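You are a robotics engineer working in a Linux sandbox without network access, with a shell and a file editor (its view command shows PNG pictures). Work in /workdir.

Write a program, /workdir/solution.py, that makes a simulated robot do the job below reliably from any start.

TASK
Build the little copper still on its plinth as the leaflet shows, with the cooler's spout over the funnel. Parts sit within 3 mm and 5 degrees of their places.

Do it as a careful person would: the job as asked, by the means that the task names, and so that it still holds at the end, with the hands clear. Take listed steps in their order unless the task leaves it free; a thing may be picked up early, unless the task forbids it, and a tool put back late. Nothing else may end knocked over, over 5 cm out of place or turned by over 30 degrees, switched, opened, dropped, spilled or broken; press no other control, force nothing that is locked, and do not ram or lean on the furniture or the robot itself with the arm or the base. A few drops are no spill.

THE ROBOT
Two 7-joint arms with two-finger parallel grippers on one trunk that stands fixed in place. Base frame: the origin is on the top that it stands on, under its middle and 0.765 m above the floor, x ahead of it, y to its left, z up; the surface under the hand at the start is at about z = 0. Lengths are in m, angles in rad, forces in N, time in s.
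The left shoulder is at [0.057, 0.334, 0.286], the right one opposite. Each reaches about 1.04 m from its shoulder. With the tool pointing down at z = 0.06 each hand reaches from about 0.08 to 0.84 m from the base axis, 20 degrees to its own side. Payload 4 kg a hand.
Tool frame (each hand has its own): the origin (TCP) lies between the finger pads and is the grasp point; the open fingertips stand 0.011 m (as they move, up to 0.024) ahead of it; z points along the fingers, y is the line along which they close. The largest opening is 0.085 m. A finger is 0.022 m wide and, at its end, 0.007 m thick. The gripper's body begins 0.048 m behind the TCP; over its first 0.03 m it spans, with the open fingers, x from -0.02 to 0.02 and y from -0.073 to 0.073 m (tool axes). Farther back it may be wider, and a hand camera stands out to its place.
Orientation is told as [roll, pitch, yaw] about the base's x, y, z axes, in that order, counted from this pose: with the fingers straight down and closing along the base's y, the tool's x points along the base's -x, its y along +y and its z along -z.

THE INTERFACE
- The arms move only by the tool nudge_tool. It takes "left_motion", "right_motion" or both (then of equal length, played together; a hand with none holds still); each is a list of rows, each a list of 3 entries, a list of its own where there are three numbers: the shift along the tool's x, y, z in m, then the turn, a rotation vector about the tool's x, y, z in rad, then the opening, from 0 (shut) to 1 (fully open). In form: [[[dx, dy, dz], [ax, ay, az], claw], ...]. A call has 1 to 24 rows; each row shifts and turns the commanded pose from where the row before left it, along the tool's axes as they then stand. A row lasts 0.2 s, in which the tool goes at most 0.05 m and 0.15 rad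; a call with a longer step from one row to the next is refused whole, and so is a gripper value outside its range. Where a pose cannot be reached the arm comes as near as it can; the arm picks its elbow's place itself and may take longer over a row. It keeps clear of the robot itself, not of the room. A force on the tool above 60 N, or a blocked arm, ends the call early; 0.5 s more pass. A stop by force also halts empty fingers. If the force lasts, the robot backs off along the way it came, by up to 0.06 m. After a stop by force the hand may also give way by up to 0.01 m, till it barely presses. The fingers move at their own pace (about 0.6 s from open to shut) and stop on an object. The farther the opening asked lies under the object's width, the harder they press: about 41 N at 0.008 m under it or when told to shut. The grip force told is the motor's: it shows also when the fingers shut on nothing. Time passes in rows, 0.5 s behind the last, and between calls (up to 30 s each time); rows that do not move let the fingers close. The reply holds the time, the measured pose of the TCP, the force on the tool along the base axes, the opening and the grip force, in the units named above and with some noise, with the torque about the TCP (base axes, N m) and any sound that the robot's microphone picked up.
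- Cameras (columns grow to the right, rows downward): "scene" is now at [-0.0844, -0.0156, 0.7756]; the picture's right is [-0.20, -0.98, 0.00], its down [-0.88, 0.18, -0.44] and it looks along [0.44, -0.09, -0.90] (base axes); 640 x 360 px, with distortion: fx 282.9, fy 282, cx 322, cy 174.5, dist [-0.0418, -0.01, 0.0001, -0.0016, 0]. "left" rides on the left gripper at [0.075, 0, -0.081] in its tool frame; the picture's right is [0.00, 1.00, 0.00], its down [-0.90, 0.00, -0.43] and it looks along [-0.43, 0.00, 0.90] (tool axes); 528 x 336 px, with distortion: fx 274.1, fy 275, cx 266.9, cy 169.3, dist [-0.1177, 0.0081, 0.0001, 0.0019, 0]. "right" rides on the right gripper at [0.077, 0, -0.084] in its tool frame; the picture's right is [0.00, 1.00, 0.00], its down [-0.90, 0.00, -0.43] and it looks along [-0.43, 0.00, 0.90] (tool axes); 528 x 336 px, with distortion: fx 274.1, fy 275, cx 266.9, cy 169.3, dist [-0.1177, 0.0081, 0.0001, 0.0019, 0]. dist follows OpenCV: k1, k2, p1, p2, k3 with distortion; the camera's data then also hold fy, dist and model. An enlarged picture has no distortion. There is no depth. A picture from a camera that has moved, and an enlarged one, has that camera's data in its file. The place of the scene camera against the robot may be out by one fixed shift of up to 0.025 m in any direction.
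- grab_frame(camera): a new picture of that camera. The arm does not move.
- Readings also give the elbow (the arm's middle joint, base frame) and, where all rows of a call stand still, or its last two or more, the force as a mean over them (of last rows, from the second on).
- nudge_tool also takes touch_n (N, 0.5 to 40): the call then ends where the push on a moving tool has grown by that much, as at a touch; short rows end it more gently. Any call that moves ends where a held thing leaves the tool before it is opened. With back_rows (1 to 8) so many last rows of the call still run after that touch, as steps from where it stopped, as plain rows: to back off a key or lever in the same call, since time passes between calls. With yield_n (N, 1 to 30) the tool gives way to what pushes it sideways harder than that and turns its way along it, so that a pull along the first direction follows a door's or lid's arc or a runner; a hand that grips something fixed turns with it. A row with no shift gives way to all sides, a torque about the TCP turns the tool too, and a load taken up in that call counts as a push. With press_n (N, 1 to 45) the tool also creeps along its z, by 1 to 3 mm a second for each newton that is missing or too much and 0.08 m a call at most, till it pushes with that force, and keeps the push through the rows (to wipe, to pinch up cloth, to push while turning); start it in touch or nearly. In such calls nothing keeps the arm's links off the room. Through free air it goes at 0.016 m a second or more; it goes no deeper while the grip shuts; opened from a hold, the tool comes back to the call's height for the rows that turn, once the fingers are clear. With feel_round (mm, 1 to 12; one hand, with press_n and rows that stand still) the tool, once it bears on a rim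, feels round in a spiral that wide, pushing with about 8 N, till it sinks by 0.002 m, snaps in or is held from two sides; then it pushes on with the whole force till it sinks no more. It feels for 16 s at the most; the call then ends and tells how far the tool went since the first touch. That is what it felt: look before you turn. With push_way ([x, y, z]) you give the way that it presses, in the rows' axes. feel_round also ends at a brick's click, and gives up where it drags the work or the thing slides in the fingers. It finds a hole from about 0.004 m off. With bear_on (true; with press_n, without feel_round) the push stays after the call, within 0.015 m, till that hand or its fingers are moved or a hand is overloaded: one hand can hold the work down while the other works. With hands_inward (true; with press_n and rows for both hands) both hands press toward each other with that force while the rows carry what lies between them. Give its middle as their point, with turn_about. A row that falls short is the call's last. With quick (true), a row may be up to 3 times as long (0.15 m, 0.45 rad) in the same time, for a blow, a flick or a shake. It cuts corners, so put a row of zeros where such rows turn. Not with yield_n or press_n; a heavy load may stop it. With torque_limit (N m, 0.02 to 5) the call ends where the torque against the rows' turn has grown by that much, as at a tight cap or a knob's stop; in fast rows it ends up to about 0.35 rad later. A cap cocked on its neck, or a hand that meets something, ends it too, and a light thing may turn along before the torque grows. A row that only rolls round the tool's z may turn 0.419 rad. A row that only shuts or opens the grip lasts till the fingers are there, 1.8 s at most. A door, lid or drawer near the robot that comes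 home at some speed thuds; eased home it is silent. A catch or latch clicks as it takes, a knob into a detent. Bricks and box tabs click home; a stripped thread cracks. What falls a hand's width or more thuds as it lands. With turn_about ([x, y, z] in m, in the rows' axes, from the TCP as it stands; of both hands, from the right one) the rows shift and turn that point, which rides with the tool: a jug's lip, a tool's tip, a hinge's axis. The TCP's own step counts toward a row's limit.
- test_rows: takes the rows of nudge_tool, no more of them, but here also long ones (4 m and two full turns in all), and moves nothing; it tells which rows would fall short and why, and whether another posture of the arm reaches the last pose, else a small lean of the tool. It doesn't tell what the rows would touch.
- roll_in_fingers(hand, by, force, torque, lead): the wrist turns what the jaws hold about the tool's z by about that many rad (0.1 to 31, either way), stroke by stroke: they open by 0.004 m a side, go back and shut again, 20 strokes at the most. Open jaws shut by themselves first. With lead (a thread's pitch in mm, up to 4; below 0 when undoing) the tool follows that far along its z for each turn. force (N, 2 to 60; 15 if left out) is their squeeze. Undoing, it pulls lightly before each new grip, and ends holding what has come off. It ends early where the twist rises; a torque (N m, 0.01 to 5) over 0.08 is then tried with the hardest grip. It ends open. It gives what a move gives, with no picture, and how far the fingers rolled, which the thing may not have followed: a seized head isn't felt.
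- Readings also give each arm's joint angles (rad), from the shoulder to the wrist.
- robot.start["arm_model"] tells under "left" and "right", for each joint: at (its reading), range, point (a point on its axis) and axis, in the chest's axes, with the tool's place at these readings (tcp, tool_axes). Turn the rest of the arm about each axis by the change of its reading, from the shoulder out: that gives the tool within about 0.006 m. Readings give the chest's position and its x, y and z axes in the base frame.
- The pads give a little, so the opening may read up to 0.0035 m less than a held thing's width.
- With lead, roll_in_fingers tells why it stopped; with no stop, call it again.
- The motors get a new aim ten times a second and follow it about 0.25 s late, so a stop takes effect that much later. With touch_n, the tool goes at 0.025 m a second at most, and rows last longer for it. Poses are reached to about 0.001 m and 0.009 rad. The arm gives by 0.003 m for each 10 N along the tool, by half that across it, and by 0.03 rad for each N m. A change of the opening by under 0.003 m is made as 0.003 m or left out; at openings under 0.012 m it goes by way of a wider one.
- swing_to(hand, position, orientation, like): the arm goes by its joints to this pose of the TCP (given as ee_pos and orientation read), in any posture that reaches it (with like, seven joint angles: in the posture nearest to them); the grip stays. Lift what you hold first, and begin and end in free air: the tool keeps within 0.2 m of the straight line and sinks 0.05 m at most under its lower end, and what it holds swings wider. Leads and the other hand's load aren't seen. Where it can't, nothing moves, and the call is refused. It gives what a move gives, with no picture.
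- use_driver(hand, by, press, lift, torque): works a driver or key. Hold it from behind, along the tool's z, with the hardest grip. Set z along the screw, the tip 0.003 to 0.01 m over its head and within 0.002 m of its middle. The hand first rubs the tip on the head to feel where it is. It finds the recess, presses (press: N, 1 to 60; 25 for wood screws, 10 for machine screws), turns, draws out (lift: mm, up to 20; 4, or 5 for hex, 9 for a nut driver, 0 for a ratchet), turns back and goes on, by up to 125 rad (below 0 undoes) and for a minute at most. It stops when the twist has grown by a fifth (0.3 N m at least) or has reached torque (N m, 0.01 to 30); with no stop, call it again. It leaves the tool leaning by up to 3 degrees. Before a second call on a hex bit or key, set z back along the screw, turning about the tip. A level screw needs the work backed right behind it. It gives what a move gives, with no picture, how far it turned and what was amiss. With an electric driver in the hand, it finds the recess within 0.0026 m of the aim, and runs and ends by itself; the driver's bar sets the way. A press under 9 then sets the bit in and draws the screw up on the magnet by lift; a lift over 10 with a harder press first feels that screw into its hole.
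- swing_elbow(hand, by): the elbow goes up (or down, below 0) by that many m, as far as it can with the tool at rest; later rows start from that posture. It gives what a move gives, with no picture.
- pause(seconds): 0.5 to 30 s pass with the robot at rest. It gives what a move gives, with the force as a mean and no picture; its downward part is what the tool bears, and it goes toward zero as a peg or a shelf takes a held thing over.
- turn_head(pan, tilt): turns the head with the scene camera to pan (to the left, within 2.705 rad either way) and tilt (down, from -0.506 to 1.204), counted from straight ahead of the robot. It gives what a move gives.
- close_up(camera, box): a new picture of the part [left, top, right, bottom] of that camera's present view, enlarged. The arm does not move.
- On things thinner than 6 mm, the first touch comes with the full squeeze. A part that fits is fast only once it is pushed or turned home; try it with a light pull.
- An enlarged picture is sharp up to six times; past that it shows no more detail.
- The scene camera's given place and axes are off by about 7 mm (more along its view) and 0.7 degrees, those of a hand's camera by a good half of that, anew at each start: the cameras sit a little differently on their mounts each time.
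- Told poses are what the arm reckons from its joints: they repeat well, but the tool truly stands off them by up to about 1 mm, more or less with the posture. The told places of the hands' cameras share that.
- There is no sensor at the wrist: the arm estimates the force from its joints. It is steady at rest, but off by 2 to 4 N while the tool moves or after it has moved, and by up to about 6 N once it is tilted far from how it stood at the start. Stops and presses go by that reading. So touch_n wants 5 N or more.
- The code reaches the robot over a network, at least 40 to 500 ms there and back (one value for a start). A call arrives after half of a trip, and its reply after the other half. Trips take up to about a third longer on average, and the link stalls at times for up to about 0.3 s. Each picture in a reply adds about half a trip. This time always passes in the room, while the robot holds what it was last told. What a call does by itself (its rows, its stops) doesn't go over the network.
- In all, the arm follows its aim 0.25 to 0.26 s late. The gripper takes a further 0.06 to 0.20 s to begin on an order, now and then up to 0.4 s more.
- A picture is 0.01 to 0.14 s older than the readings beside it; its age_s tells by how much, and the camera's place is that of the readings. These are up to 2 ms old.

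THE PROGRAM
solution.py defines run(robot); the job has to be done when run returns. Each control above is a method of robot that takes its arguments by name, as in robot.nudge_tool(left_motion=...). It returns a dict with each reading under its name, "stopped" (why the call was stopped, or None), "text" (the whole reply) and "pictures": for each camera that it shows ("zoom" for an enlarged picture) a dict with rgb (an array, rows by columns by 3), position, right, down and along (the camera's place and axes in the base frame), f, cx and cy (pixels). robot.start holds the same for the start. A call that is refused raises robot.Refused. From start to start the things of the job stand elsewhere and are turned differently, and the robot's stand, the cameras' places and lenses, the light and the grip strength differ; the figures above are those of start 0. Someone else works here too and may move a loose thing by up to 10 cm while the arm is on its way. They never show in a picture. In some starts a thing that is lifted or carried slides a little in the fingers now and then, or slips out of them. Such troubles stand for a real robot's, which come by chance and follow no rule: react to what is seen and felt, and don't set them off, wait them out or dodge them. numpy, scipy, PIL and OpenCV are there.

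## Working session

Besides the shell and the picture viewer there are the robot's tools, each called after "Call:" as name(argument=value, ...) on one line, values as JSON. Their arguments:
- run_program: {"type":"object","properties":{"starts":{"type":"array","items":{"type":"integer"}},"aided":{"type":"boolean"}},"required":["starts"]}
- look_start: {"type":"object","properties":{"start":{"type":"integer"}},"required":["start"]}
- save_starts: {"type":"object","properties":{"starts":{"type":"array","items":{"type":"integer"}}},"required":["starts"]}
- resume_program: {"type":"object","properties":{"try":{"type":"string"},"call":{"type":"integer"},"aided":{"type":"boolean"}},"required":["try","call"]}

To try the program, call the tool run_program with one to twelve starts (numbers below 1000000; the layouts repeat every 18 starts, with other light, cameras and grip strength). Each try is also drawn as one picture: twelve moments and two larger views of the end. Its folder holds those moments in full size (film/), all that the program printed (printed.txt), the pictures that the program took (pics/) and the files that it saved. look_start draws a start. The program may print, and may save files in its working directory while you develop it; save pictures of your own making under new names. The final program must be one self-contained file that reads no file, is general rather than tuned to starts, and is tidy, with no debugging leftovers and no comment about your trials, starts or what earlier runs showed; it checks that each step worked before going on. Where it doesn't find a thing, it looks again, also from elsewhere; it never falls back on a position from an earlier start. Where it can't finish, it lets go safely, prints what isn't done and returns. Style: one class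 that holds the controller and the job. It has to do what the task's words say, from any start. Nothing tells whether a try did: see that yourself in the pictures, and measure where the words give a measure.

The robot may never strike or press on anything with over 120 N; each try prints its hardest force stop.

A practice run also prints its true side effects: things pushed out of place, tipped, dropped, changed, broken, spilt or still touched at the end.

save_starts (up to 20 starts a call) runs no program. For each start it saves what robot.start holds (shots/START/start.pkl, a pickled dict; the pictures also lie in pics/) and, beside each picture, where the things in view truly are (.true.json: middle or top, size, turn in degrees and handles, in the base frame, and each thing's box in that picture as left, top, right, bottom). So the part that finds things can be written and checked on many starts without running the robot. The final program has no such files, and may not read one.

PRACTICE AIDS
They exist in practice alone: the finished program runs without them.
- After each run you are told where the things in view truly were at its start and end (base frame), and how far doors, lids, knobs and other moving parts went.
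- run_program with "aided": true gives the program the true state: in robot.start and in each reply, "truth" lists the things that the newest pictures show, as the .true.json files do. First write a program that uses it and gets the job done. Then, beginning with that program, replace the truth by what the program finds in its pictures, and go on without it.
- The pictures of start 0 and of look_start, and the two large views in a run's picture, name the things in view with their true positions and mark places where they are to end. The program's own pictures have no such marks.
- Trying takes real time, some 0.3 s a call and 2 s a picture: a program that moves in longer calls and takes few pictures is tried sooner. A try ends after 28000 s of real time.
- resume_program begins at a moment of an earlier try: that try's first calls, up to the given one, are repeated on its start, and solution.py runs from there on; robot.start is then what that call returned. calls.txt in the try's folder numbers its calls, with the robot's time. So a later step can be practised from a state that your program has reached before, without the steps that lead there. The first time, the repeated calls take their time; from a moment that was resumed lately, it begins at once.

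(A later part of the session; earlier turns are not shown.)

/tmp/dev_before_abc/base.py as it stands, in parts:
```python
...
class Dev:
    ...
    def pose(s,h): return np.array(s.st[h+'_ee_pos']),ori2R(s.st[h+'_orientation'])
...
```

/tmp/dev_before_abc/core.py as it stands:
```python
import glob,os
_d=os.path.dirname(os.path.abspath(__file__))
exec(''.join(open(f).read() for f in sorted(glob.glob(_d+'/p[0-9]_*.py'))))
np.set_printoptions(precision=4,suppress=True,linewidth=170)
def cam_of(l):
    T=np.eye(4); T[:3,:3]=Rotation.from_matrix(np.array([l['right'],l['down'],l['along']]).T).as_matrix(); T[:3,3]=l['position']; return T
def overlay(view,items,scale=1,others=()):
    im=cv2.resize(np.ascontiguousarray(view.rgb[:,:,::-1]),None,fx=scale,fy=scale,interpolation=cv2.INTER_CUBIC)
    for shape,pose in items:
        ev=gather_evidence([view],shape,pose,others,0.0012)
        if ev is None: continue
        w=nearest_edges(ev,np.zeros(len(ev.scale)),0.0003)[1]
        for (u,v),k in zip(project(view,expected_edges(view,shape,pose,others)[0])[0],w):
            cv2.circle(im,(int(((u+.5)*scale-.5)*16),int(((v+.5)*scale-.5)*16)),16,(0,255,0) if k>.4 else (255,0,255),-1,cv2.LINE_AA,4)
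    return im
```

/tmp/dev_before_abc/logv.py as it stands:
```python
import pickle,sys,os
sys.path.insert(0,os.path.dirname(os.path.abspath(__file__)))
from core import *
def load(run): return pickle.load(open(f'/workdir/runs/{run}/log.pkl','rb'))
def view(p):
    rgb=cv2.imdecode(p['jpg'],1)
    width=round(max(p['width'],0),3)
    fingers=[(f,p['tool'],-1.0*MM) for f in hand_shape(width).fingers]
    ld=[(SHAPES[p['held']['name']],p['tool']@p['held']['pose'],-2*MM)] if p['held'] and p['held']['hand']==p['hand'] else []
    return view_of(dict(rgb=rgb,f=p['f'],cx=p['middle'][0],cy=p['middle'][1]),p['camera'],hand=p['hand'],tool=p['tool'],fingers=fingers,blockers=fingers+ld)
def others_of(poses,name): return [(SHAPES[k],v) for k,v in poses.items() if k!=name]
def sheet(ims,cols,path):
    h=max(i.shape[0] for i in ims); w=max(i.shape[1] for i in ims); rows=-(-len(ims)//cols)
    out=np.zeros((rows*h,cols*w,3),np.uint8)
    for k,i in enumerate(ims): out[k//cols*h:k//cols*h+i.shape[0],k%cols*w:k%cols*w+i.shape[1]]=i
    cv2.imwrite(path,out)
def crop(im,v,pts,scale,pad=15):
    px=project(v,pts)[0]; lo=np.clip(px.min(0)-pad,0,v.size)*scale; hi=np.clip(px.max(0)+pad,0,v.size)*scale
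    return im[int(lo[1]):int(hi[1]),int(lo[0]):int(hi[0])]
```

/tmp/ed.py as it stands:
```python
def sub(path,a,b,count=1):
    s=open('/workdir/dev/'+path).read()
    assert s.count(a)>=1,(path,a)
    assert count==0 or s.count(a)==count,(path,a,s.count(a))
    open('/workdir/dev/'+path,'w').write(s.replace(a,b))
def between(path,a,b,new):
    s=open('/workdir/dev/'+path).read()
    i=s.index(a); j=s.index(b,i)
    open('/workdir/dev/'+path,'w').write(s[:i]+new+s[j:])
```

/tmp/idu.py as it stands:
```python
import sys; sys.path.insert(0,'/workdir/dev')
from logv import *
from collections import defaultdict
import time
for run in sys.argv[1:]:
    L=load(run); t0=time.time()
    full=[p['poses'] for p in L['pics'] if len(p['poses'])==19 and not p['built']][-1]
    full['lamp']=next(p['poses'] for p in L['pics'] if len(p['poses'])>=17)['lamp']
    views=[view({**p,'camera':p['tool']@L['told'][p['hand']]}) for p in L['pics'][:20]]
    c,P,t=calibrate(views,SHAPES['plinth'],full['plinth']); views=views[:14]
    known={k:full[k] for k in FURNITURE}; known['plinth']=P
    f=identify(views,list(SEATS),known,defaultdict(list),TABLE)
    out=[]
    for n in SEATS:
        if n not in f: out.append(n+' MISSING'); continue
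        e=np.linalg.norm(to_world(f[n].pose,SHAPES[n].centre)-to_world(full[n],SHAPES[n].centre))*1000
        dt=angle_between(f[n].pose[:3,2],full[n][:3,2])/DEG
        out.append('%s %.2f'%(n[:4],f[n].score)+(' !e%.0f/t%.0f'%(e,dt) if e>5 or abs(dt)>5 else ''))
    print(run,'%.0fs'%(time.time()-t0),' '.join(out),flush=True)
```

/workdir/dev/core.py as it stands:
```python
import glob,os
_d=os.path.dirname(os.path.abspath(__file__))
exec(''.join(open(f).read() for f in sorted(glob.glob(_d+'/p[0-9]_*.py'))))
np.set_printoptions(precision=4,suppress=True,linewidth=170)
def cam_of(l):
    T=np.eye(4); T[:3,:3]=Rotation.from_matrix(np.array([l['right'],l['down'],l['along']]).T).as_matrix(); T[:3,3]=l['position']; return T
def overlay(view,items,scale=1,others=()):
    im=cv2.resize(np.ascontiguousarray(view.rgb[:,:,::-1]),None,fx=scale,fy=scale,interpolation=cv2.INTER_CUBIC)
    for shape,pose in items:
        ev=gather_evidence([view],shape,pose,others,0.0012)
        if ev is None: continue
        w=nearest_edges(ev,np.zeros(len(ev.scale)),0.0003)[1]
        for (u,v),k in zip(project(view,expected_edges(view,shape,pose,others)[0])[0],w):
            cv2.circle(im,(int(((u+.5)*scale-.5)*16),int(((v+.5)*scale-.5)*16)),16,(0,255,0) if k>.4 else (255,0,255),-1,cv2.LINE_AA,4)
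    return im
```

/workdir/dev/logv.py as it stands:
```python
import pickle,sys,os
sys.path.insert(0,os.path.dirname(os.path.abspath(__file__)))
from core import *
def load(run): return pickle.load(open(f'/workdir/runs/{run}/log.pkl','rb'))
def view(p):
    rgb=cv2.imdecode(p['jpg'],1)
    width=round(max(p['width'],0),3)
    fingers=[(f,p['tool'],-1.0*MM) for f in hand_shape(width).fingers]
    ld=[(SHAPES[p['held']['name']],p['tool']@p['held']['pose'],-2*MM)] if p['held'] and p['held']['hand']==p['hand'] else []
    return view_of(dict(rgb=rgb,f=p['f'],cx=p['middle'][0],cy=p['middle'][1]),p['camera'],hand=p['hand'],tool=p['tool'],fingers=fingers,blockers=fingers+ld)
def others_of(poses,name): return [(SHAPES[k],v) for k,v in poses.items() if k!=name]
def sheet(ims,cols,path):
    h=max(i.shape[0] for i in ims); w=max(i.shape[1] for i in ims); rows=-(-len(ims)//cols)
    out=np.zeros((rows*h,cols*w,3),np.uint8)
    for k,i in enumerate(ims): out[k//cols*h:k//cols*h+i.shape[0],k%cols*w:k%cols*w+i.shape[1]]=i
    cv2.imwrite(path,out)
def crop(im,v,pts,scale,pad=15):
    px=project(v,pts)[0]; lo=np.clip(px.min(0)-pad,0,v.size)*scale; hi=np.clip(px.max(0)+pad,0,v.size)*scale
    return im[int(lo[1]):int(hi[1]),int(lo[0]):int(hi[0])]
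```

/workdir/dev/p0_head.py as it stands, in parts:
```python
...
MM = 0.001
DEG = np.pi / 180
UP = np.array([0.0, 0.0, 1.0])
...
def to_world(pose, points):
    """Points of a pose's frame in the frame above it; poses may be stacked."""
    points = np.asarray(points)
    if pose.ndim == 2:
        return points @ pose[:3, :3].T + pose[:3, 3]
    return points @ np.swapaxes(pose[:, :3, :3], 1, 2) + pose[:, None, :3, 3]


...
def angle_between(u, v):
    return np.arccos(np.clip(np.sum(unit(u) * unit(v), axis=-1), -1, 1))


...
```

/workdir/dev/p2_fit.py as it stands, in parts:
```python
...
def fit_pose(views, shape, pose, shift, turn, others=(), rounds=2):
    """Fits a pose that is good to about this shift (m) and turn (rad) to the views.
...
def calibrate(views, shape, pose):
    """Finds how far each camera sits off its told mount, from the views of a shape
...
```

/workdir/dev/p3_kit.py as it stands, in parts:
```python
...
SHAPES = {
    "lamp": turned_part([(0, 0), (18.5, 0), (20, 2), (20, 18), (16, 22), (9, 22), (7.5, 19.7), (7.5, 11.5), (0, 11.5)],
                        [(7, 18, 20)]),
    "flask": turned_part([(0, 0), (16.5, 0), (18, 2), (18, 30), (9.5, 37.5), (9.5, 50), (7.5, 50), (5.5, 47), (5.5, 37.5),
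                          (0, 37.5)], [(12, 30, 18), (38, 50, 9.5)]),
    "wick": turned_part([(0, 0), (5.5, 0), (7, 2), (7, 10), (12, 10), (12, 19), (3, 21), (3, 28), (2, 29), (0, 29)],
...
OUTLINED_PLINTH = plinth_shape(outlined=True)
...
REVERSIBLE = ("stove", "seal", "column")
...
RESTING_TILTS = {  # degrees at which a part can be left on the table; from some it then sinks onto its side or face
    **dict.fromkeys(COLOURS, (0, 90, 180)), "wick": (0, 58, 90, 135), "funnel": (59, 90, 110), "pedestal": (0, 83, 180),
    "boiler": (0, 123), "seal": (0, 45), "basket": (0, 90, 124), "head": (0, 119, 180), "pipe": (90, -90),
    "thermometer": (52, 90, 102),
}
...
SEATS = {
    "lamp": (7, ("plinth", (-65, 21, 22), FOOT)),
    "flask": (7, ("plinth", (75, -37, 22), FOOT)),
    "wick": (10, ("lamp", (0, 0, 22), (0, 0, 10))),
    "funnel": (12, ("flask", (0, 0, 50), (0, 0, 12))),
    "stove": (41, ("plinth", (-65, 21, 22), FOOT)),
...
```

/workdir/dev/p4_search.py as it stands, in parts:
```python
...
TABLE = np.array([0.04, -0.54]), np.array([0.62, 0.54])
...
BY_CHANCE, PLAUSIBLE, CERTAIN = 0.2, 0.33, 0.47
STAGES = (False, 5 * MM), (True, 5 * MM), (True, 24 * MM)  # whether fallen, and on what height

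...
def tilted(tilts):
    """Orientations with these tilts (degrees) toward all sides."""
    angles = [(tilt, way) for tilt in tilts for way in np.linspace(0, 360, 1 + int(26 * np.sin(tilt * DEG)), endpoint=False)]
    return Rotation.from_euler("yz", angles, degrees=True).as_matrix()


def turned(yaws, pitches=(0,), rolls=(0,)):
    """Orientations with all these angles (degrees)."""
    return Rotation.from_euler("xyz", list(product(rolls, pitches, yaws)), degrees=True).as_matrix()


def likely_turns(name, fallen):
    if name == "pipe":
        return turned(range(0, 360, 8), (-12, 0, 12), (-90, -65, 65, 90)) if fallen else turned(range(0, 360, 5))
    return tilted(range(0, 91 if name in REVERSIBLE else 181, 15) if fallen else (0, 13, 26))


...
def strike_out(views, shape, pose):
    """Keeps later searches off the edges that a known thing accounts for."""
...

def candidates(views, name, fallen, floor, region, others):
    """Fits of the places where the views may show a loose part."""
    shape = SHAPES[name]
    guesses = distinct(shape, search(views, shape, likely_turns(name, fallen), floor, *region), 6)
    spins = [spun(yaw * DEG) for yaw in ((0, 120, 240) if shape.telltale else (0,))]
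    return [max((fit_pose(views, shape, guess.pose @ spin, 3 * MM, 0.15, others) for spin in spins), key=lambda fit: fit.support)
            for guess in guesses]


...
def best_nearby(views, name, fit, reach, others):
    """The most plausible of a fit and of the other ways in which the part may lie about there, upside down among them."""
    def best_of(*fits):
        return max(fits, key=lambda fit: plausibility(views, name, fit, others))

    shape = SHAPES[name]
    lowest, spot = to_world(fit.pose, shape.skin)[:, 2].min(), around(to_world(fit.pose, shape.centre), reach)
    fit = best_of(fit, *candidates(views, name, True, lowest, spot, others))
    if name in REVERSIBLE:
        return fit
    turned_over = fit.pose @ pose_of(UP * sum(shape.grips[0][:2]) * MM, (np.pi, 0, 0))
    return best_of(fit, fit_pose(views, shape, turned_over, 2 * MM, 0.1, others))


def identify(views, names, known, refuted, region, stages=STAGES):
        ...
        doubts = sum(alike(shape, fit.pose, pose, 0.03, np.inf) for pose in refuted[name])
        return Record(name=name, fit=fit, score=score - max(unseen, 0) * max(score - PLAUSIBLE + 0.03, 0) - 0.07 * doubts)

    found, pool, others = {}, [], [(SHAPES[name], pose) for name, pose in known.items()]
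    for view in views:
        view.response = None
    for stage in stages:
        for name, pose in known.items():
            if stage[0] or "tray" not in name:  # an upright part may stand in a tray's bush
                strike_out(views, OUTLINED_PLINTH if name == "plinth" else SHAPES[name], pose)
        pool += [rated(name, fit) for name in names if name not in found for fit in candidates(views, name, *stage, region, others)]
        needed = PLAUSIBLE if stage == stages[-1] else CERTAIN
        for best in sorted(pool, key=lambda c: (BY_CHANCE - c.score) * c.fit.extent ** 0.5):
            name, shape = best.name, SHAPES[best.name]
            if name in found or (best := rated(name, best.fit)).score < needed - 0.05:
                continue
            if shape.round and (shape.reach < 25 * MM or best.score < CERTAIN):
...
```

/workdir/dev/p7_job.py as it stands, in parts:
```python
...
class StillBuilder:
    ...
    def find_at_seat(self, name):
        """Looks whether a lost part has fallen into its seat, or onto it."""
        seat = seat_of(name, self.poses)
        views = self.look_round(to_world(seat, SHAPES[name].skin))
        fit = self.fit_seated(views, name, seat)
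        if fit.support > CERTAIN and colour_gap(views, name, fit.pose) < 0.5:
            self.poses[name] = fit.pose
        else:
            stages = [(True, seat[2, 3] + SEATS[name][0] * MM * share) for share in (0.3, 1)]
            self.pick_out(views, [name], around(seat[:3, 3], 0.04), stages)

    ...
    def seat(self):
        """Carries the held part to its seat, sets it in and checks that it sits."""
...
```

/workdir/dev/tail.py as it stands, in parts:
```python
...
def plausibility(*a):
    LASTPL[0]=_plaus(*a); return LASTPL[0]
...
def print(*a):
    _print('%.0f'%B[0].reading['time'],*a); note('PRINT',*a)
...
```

```bash
cd /workdir && export OMP_NUM_THREADS=1 OPENBLAS_NUM_THREADS=1 && cat > /tmp/e.py <<'E'
import sys; sys.path.insert(0,'/tmp')
from ed import *
sub('p4_search.py','STAGES = (False, 5 * MM), (True, 5 * MM), (True, 24 * MM)  # whether fallen, and on what height',
'UPRIGHT, LYING, ANYHOW = range(3)\nSTAGES = (UPRIGHT, 5 * MM), (LYING, 3 * MM), (ANYHOW, 5 * MM), (ANYHOW, 24 * MM)  # posture, and on what height')
sub('p4_search.py','''def likely_turns(name, fallen):
    if name == "pipe":
        return turned(range(0, 360, 8), (-12, 0, 12), (-90, -65, 65, 90)) if fallen else turned(range(0, 360, 5))
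    return tilted(range(0, 91 if name in REVERSIBLE else 181, 15) if fallen else (0, 13, 26))
''','''def likely_turns(name, posture):
    """The orientations in which to seek a part."""
    if posture == UPRIGHT:
        return turned(range(0, 360, 5)) if name == "pipe" else tilted((0, 13, 26))
    if name == "pipe":
        return turned(range(0, 360, 8), (-12, 0, 12), RESTING_TILTS[name] + (-65, 65) * (posture == ANYHOW))
    tilts = {*RESTING_TILTS[name], *(range(0, 181, 15) if posture == ANYHOW else ())}
    return tilted(sorted(tilt for tilt in tilts if tilt <= 90 or name not in REVERSIBLE))
''')
sub('p4_search.py','def candidates(views, name, fallen, floor, region, others):','def candidates(views, name, posture, floor, region, others):')
sub('p4_search.py','likely_turns(name, fallen), floor','likely_turns(name, posture), floor')
sub('p4_search.py','candidates(views, name, True, lowest','candidates(views, name, ANYHOW, lowest')
sub('p4_search.py','if stage[0] or "tray" not in name:','if stage[0] != UPRIGHT or "tray" not in name:')
sub('p7_job.py','stages = [(True, seat[2, 3]','stages = [(ANYHOW, seat[2, 3]')
E
python /tmp/e.py; grep -n "fallen\|candidates(" dev/p*.py; ls runs | tr '\n' ' '
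python - <<'E'
s=open('/tmp/idu.py').read()
s=s.replace("""    full=[p['poses'] for p in L['pics'] if len(p['poses'])==19 and not p['built']][-1]
    full['lamp']=next(p['poses'] for p in L['pics'] if len(p['poses'])>=17)['lamp']
""","""    full=[p['poses'] for p in L['pics'] if len(p['poses'])>=18 and not p['built']][-1]
    full['lamp']=next(p['poses'] for p in L['pics'] if len(p['poses'])>=17)['lamp']
    for n in SEATS:
        if n not in full: full[n]=next(p['poses'][n] for p in L['pics'] if p['time']>1668 and n in p['poses'])
""")
open('/tmp/idu.py','w').write(s)
E
(timeout 560 python /tmp/idu.py 028_start59 028_start35 > /tmp/a1.txt 2>&1 &  timeout 560 python /tmp/idu.py 023_start21 023_start23 > /tmp/a2.txt 2>&1; wait); cat /tmp/a1.txt /tmp/a2.txt
```

```text
dev/p4_search.py:177:def candidates(views, name, posture, floor, region, others):
dev/p4_search.py:197:    fit = best_of(fit, *candidates(views, name, ANYHOW, lowest, spot, others))
dev/p4_search.py:221:        pool += [rated(name, fit) for name in names if name not in found for fit in candidates(views, name, *stage, region, others)]
dev/p7_job.py:246:        """Looks whether a lost part has fallen into its seat, or onto it."""
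002_start5 003_start0 004_start14 005_start10 006_start1 007_start0 008_start2 008_start3 009_start11 009_start12 009_start13 009_start14 009_start15 009_start4 009_start5 009_start7 009_start8 009_start9 010_start0 010_start10 011_start0 012_start0 012_start10 013_start0 013_start10 014_start1 014_start11 014_start12 014_start2 014_start3 014_start5 015_start5 016_start5 017_start5 018_start11 018_start12 018_start3 018_start4 018_start5 018_start9 019_start12 019_start13 019_start14 019_start15 019_start16 019_start17 019_start3 019_start5 019_start6 019_start7 019_start8 020_start12 020_start14 020_start15 020_start5 020_start7 020_start8 021_start0 021_start1 021_start11 021_start12 021_start2 021_start8 022_start0 022_start1 022_start12 022_start14 022_start3 022_start9 023_start18 023_start19 023_start20 023_start21 023_start22 023_start23 024_start24 024_start26 024_start27 024_start29 024_start30 024_start41 025_start27 026_start25 026_start28 026_start31 026_start32 026_start33 026_start34 027_start43 027_start46 027_start49 027_start50 027_start51 027_start52 028_start35 028_start43 028_start59 028_start61 028_start59 96s lamp 0.70 flas 0.59 wick 0.65 funn 0.62 stov 0.52 pede 0.60 boil 0.58 tub 0.54 seal 0.68 coil 0.54 colu 0.69 bask 0.61 head 0.59 pipe 0.54 ther 0.77
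028_start35 114s lamp 0.56 flas 0.65 wick 0.65 funn 0.73 stov 0.52 pede 0.67 boil 0.51 tub 0.49 seal 0.56 coil 0.56 colu 0.60 bask 0.49 head 0.49 pipe 0.57 ther 0.73
023_start21 122s lamp 0.64 flas 0.66 wick 0.60 funn 0.71 stov 0.46 !e347/t82 pede 0.64 boil 0.63 tub 0.69 seal 0.59 coil 0.58 colu 0.59 bask 0.52 head 0.67 pipe 0.56 ther 0.63
023_start23 94s lamp 0.68 flas 0.56 wick 0.68 funn 0.60 stov 0.57 pede 0.58 boil 0.58 tub 0.51 seal 0.69 coil 0.50 colu 0.67 bask 0.62 head 0.59 pipe 0.56 ther 0.78
```

```bash
cd /workdir && export OMP_NUM_THREADS=1 OPENBLAS_NUM_THREADS=1 && grep -n "IDENT\|STUDY" runs/023_start21/log.txt | cut -c1-900; cat > /tmp/st.py <<'E'
import sys; sys.path.insert(0,'/workdir/dev')
from logv import *
import core
from collections import defaultdict
run=sys.argv[1]; name=sys.argv[2]
L=load(run)
full=[p['poses'] for p in L['pics'] if len(p['poses'])>=18 and not p['built']][-1]
views=[view({**p,'camera':p['tool']@L['told'][p['hand']]}) for p in L['pics'][:20]]
c,P,t=calibrate(views,SHAPES['plinth'],full['plinth']); views=views[:14]
S=SHAPES[name]; known={k:v for k,v in full.items() if k!=name}; oth=others_of(full,name)
print('true',to_world(full[name],S.centre)*1000,angle_between(full[name][:3,2],UP)/DEG)
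fit=fit_pose(views,S,full[name],3*MM,0.15,oth); print('fit at true',fit.support,fit.count,fit.extent,plausibility(views,name,fit,oth))
for v in views: v.response=None
for stage in STAGES:
    for n,p in known.items():
        if stage[0]!=UPRIGHT or 'tray' not in n: strike_out(views, OUTLINED_PLINTH if n=='plinth' else SHAPES[n],p)
    print(stage,[(np.round(to_world(f.pose,S.centre)*1000).astype(int).tolist(),round(float(angle_between(f.pose[:3,2],UP)/DEG)),round(float(plausibility(views,name,f,oth)),2),round(float(f.extent))) for f in candidates(views,name,*stage,TABLE,oth)])
E
timeout 500 python /tmp/st.py 023_start21 stove
```

```text
47: 115.8 c51 IDENT 15 -> {'funnel': ([0.188, -0.318, 0.008], 0.72), 'tub': ([0.352, -0.297, 0.008], 0.65), 'head': ([0.236, -0.24, 0.008], 0.65), 'lamp': ([0.217, 0.126, 0.008], 0.65), 'boiler': ([0.448, 0.297, 0.008], 0.62), 'thermometer': ([0.172, 0.271, 0.008], 0.63), 'seal': ([0.297, 0.307, 0.008], 0.61), 'column': ([0.297, 0.159, 0.008], 0.6), 'wick': ([0.194, 0.213, 0.008], 0.62), 'basket': ([0.366, 0.191, 0.008], 0.55), 'pipe': ([0.413, -0.329, 0.008], 0.54), 'coil': ([0.27, -0.322, 0.007], 0.52), 'flask': ([0.145, -0.238, 0.018], 0.62), 'pedestal': ([0.203, -0.434, 0.017], 0.6), 'stove': ([0.208, 0.009, 0.037], 0.49)} real 452
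179: 330.7 c161 IDENT 1 -> {'wick': ([0.221, 0.151, 0.008], 0.66)} real 678
271: 455.6 c236 IDENT 1 -> {} real 806
328: 556.8 c278 IDENT 1 -> {} real 895
329: 556.8 c278 IDENT 1 -> {'stove': ([0.201, 0.35, 0.007], 0.47)} real 900
true [182.1553   9.6714  40.7599] 81.07585971112601
fit at true 0.6434081421776299 463 135.08739284880926 0.630951243321442
(0, 0.005) [([201, 356, 33], 14, 0.46, 1462), ([201, 356, 33], 14, 0.46, 1453), ([201, 357, 33], 14, 0.46, 1451)]
(1, 0.003) [([201, 357, 32], 14, 0.46, 1454), ([583, -381, 32], 94, 0.27, 87), ([551, -380, 29], 94, 0.0, 310), ([592, 464, 32], 91, 0.0, 123), ([80, 323, 32], 95, 0.09, 736), ([522, -60, 32], 90, -0.63, 0)]
(2, 0.005) [([201, 356, 33], 14, 0.46, 1452), ([583, -381, 34], 94, 0.24, 87), ([590, 462, 34], 91, -0.06, 125), ([554, -156, 40], 75, -0.63, 0), ([568, -380, 34], 94, 0.06, 199), ([458, -64, 43], 61, 0.13, 509)]
(2, 0.024) [([522, -58, 53], 90, -0.63, 0), ([540, -178, 59], 75, -0.92, 0), ([562, 484, 63], 44, -0.52, 96), ([455, -153, 62], 58, 0.16, 671), ([457, -207, 59], 58, 0.18, 722), ([189, 494, 60], 33, -0.47, 774)]
```

```bash
cd /workdir && export OMP_NUM_THREADS=1 OPENBLAS_NUM_THREADS=1 && (nohup python /tmp/idu.py 023_start18 023_start19 023_start20 023_start22 024_start24 024_start26 024_start27 > /tmp/a1.txt 2>&1 &) ; (nohup python /tmp/idu.py 024_start29 024_start30 027_start46 027_start49 027_start50 027_start51 027_start52 > /tmp/a2.txt 2>&1 &) ; cat dev/p0_head.py dev/p1_bodies.py
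```

```text
"""Builds the little copper still on its plinth, in the order of its leaflet.

Every thing is described by a model of its shape. The hand cameras find it by
fitting the model's visible edges to their pictures; the same models serve to
plan grips and paths that touch nothing else. Lengths in the tables are in mm,
all others in m. A pose is a 4 x 4 matrix in the robot's base frame.
"""
from collections import Counter
from contextlib import suppress
from functools import cache
from itertools import chain, product
from types import SimpleNamespace as Record

import cv2
import numpy as np
from scipy import ndimage
from scipy.spatial import ConvexHull, cKDTree
from scipy.spatial.transform import Rotation

MM = 0.001
DEG = np.pi / 180
UP = np.array([0.0, 0.0, 1.0])


# ---------------------------------------------------------------- geometry

def unit(v):
    return v / np.maximum(np.linalg.norm(v, axis=-1, keepdims=True), 1e-12)


def pose_of(position=(0, 0, 0), turn=(0, 0, 0)):
    """The pose with this position, turned by a rotation vector."""
    pose = np.eye(4)
    pose[:3, :3] = Rotation.from_rotvec(np.array(turn, float)).as_matrix()
    pose[:3, 3] = position
    return pose


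def spun(angle):
    return pose_of(turn=UP * angle)


def shifted(pose, by):
    out = pose.copy()
    out[..., :3, 3] += by
    return out


def to_world(pose, points):
    """Points of a pose's frame in the frame above it; poses may be stacked."""
    points = np.asarray(points)
    if pose.ndim == 2:
        return points @ pose[:3, :3].T + pose[:3, 3]
    return points @ np.swapaxes(pose[:, :3, :3], 1, 2) + pose[:, None, :3, 3]


def to_local(pose, points):
    return (points - pose[:3, 3]) @ pose[:3, :3]


def twisted(pose, twist, pivot=None):
    """The pose shifted by twist[:3] and turned by twist[3:] about a point, or else about its origin."""
    pivot = pose[:3, 3] if pivot is None else pivot
    return pose_of(pivot + twist[:3], twist[3:]) @ shifted(pose, -pivot)


def turn_between(a, b):
    """The rotation vector that takes pose a's axes to pose b's."""
    return Rotation.from_matrix(b[:3, :3] @ a[:3, :3].T).as_rotvec()


def twist_between(a, b):
    return np.r_[(b - a)[:3, 3], turn_between(a, b)]


def angle_between(u, v):
    return np.arccos(np.clip(np.sum(unit(u) * unit(v), axis=-1), -1, 1))


def heading(pose):
    return np.arctan2(pose[1, 0], pose[0, 0])


def wrapped(angle):
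    return (angle + np.pi) % (2 * np.pi) - np.pi


def resampled(line, step):
    """Evenly spaced points along a polyline."""
    run = np.r_[0, np.cumsum(np.linalg.norm(np.diff(line, axis=0), axis=1))]
    at = np.linspace(0, run[-1], max(2, int(np.ceil(run[-1] / step)) + 1))
    return np.stack([np.interp(at, run, c) for c in line.T], axis=1)


# ------------------------------------------------------------------ bodies
# A body gives its signed distance from points, the edges that it shows to an
# eye (points with tangents), and points on its surface.

EDGE_STEP = 1.5 * MM
CREASE = 39 * DEG


def table_distance(table, low, cell, points):
    """Looks distances up in a grid, and extends it beyond its border."""
    at = (points - low) / cell
    inside = np.clip(at, 0, np.array(table.shape) - 1)
    near = table[tuple(np.moveaxis((inside + 0.5).astype(np.intp), -1, 0))]
    at -= inside
    beyond = np.einsum("...i,...i", at, at) * cell ** 2
    return np.where(beyond > 0, np.sqrt(near ** 2 + beyond), near)


def lathe(outline, at=(0, 0, 0), marks=()):
    """A turned body. The outline (radius, height) runs outward along the
    bottom, up the outside and back; marks are corners where the colour changes."""
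    corner, at = np.array(outline, float) * MM, np.array(at, float) * MM
    side = np.roll(corner, -1, axis=0) - corner
    after = unit(np.c_[side[:, 1], -side[:, 0]])
    before = np.roll(after, 1, axis=0)
    bend = np.arctan2(before[:, 0] * after[:, 1] - before[:, 1] * after[:, 0],
                      np.sum(before * after, axis=1))
    sharp = np.abs(bend) > CREASE
    sharp[list(marks)] = True

    counts = np.ceil(2 * np.pi * corner[:, 0] / EDGE_STEP).astype(int)
    ring = np.repeat(np.arange(len(corner)), counts)
    angle = np.concatenate([np.arange(n) * 2 * np.pi / max(n, 1) for n in counts])
    radial = np.c_[np.cos(angle), np.sin(angle), 0 * angle]
    circles = radial * corner[ring, :1] + UP * corner[ring, 1:]

    counts = np.round(np.linalg.norm(side, axis=1) / EDGE_STEP).astype(int) * (after[:, 0] > 0.05)
    wall = np.repeat(np.arange(len(corner)), counts)
    share = np.concatenate([(np.arange(n) + 0.5) / max(n, 1) for n in counts])
    flank = corner[wall] + side[wall] * share[:, None]

    cell, low = 0.25 * MM, np.array([0, corner[:, 1].min() - 0.04])
    size = np.ceil((corner.max(axis=0) + 0.04 - low) / cell).astype(int)
    solid = np.zeros(size, np.uint8)
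    cv2.fillPoly(solid, [np.round((corner - low)[:, ::-1] / cell).astype(np.int32)], 1)
    table = cell * np.where(solid, 1 - ndimage.distance_transform_edt(solid),
                            ndimage.distance_transform_edt(1 - solid)).astype(np.float32)

    def distance(points):
        p = points - at
        return table_distance(table, low, cell, np.stack([np.hypot(p[..., 0], p[..., 1]), p[..., 2]], -1))

    def edges(eye):
        eye = eye - at
        sight = np.c_[radial @ eye - corner[ring, 0], eye[2] - corner[ring, 1]]
        faces = [np.sum(sight * n[ring], axis=1) > 0 for n in (before, after)]
        shown = np.where(bend[ring] > 0, (faces[0] != faces[1]) | (sharp[ring] & faces[0]),
                         sharp[ring] & faces[0] & faces[1])
        points, tangents = [circles[shown]], [np.cross(UP, radial[shown])]
        n = after[wall]
        graze = (n[:, 0] * flank[:, 0] - n[:, 1] * (eye[2] - flank[:, 1])) / (n[:, 0] * np.hypot(*eye[:2]) + 1e-9)
        shown = np.abs(graze) < 1
        for sign in (-1, 1):
            a = np.arctan2(eye[1], eye[0]) + sign * np.arccos(graze[shown])
            out = np.c_[np.cos(a), np.sin(a), 0 * a]
            points.append(out * flank[shown, :1] + UP * flank[shown, 1:])
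            tangents.append(UP * n[shown, :1] - out * n[shown, 1:])
        return np.vstack(points) + at, np.vstack(tangents)

    line = np.vstack([corner, resampled(corner, 5 * MM)])
    skin = [[r * np.cos(a), r * np.sin(a), z] for r, z in line
            for a in np.linspace(0, 2 * np.pi, 4 * int(1 + r / (3.5 * MM)), endpoint=False)]
    return Record(distance=distance, edges=edges, skin=np.array(skin) + at)


def bezier(*controls):
    """Points on the Bezier curve of these control points."""
    points, share = np.array(controls, float)[:, None], np.linspace(0, 1, 33)[:, None]
    while len(points) > 1:
        points = points[:-1] * (1 - share) + points[1:] * share
    return points[0]


def tube(course, radius):
    """A round tube along a polyline."""
    centre, radius = resampled(np.array(course, float) * MM, EDGE_STEP), radius * MM
    along = unit(np.gradient(centre, axis=0))

    cell, low = 1.0 * MM, centre.min(axis=0) - 0.018
    size = np.ceil((centre.max(axis=0) + 0.018 - low) / cell).astype(int)
    grid = low + cell * np.moveaxis(np.indices(size), 0, -1)
    table = np.array([cKDTree(centre).query(sheet)[0] - radius + 0.3 * cell for sheet in grid], np.float32)

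    def edges(eye):
        sight = unit(eye - centre)
        shown = np.abs(np.sum(sight * along, axis=1)) < 0.9
        across = radius * unit(np.cross(along, sight))[shown]
        return np.vstack([centre[shown] + across, centre[shown] - across]), np.vstack([along[shown]] * 2)

    a = unit(np.cross(along, [0.1, 1.0, 0.1]))
    b = np.cross(along, a)
    skin = np.vstack([(centre + radius * way)[::4] for way in (a, -a, b, -b)])
    return Record(distance=lambda points: table_distance(table, low, cell, points), edges=edges, skin=skin)


def block(low, high, step=4, shows_edges=True):
    """A box; it shows the edges of its top, and its skin has this spacing."""
    low, high = np.array(low, float) * MM, np.array(high, float) * MM
    (x0, y0, _), (x1, y1, z) = low, high
    corner = np.array([[x0, y0, z], [x1, y0, z], [x1, y1, z], [x0, y1, z], [x0, y0, z]])
    sides = [resampled(corner[i:i + 2], step * MM)[1:-1] for i in range(4)] if shows_edges else [np.zeros((0, 3))]
    points = np.vstack(sides)
    tangents = np.vstack([np.zeros_like(s) + unit(corner[i + 1] - corner[i]) for i, s in enumerate(sides)])

    def distance(p):
        out = np.maximum(low - p, p - high)
        far = np.maximum(out, 0)
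        return np.sqrt(np.einsum("...i,...i", far, far)) + np.minimum(out.max(axis=-1), 0)

    ticks = [np.linspace(a, b, 2 + int((b - a) / (step * MM))) for a, b in zip(low, high)]
    grid = np.stack(np.meshgrid(*ticks), -1).reshape(-1, 3)
    return Record(distance=distance, edges=lambda eye: (points, tangents), skin=grid[distance(grid) > -1e-6])


def placed(body, pose):
    """A body put at a pose in its thing's frame."""
    def edges(eye):
        points, tangents = body.edges(to_local(pose, eye))
        return to_world(pose, points), tangents @ pose[:3, :3].T

    return Record(distance=lambda points: body.distance(to_local(pose, points)), edges=edges, skin=to_world(pose, body.skin))


def shape_of(*bodies, **traits):
    """Bodies joined into the shape of one thing."""
    skin = np.vstack([b.skin for b in bodies])
    low, high = skin.min(axis=0), skin.max(axis=0)
    centre = (low + high) / 2
    traits = {"round": len(bodies) == 1, "templates": {}, "grips": [], "grip_frames": [np.eye(4)] * 2, "slack": 3.5 * MM, "telltale": None, **traits}
    return Record(bodies=bodies, skin=skin, low=low, high=high, centre=centre,
                  reach=np.linalg.norm(skin - centre, axis=1).max(), **traits)


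def posed(shape, axes, centre):
    """The pose that gives a shape these axes and this centre."""
    return np.vstack([np.c_[axes, centre - axes @ shape.centre], [0, 0, 0, 1]])


def distance_to(shape, points):
    return np.min([body.distance(points) for body in shape.bodies], axis=0)


def hidden_by(shape, pose, points, eye, step, depth):
    """Which points the shape hides from the eye, by more than this depth."""
    points, eye = to_local(pose, points), to_local(pose, eye)
    sight = unit(eye - points) + 1e-9
    walls = (shape.low + depth - points) / sight, (shape.high - depth - points) / sight
    first = np.maximum(np.minimum(*walls).max(axis=1), step)
    last = np.minimum(np.maximum(*walls).min(axis=1), np.linalg.norm(eye - points, axis=1))
    near = np.flatnonzero(last > first)
    hidden = np.zeros(len(points), bool)
    if len(near):
        count = int((last - first)[near].max() / step) + 2
        way = np.linspace(first[near], last[near], count, axis=1)
        probes = points[near, None] + way[..., None] * sight[near, None]
        hidden[near] = distance_to(shape, probes).min(axis=1) < -depth
    return hidden


def visible_edges(shape, eye):
    """The edge points and tangents that an eye in the shape's frame sees."""
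    points, tangents = (np.vstack(x) for x in zip(*[body.edges(eye) for body in shape.bodies]))
    shown = ~hidden_by(shape, np.eye(4), points, eye, 1.0 * MM, 0.2 * MM)
    return points[shown], tangents[shown]
```

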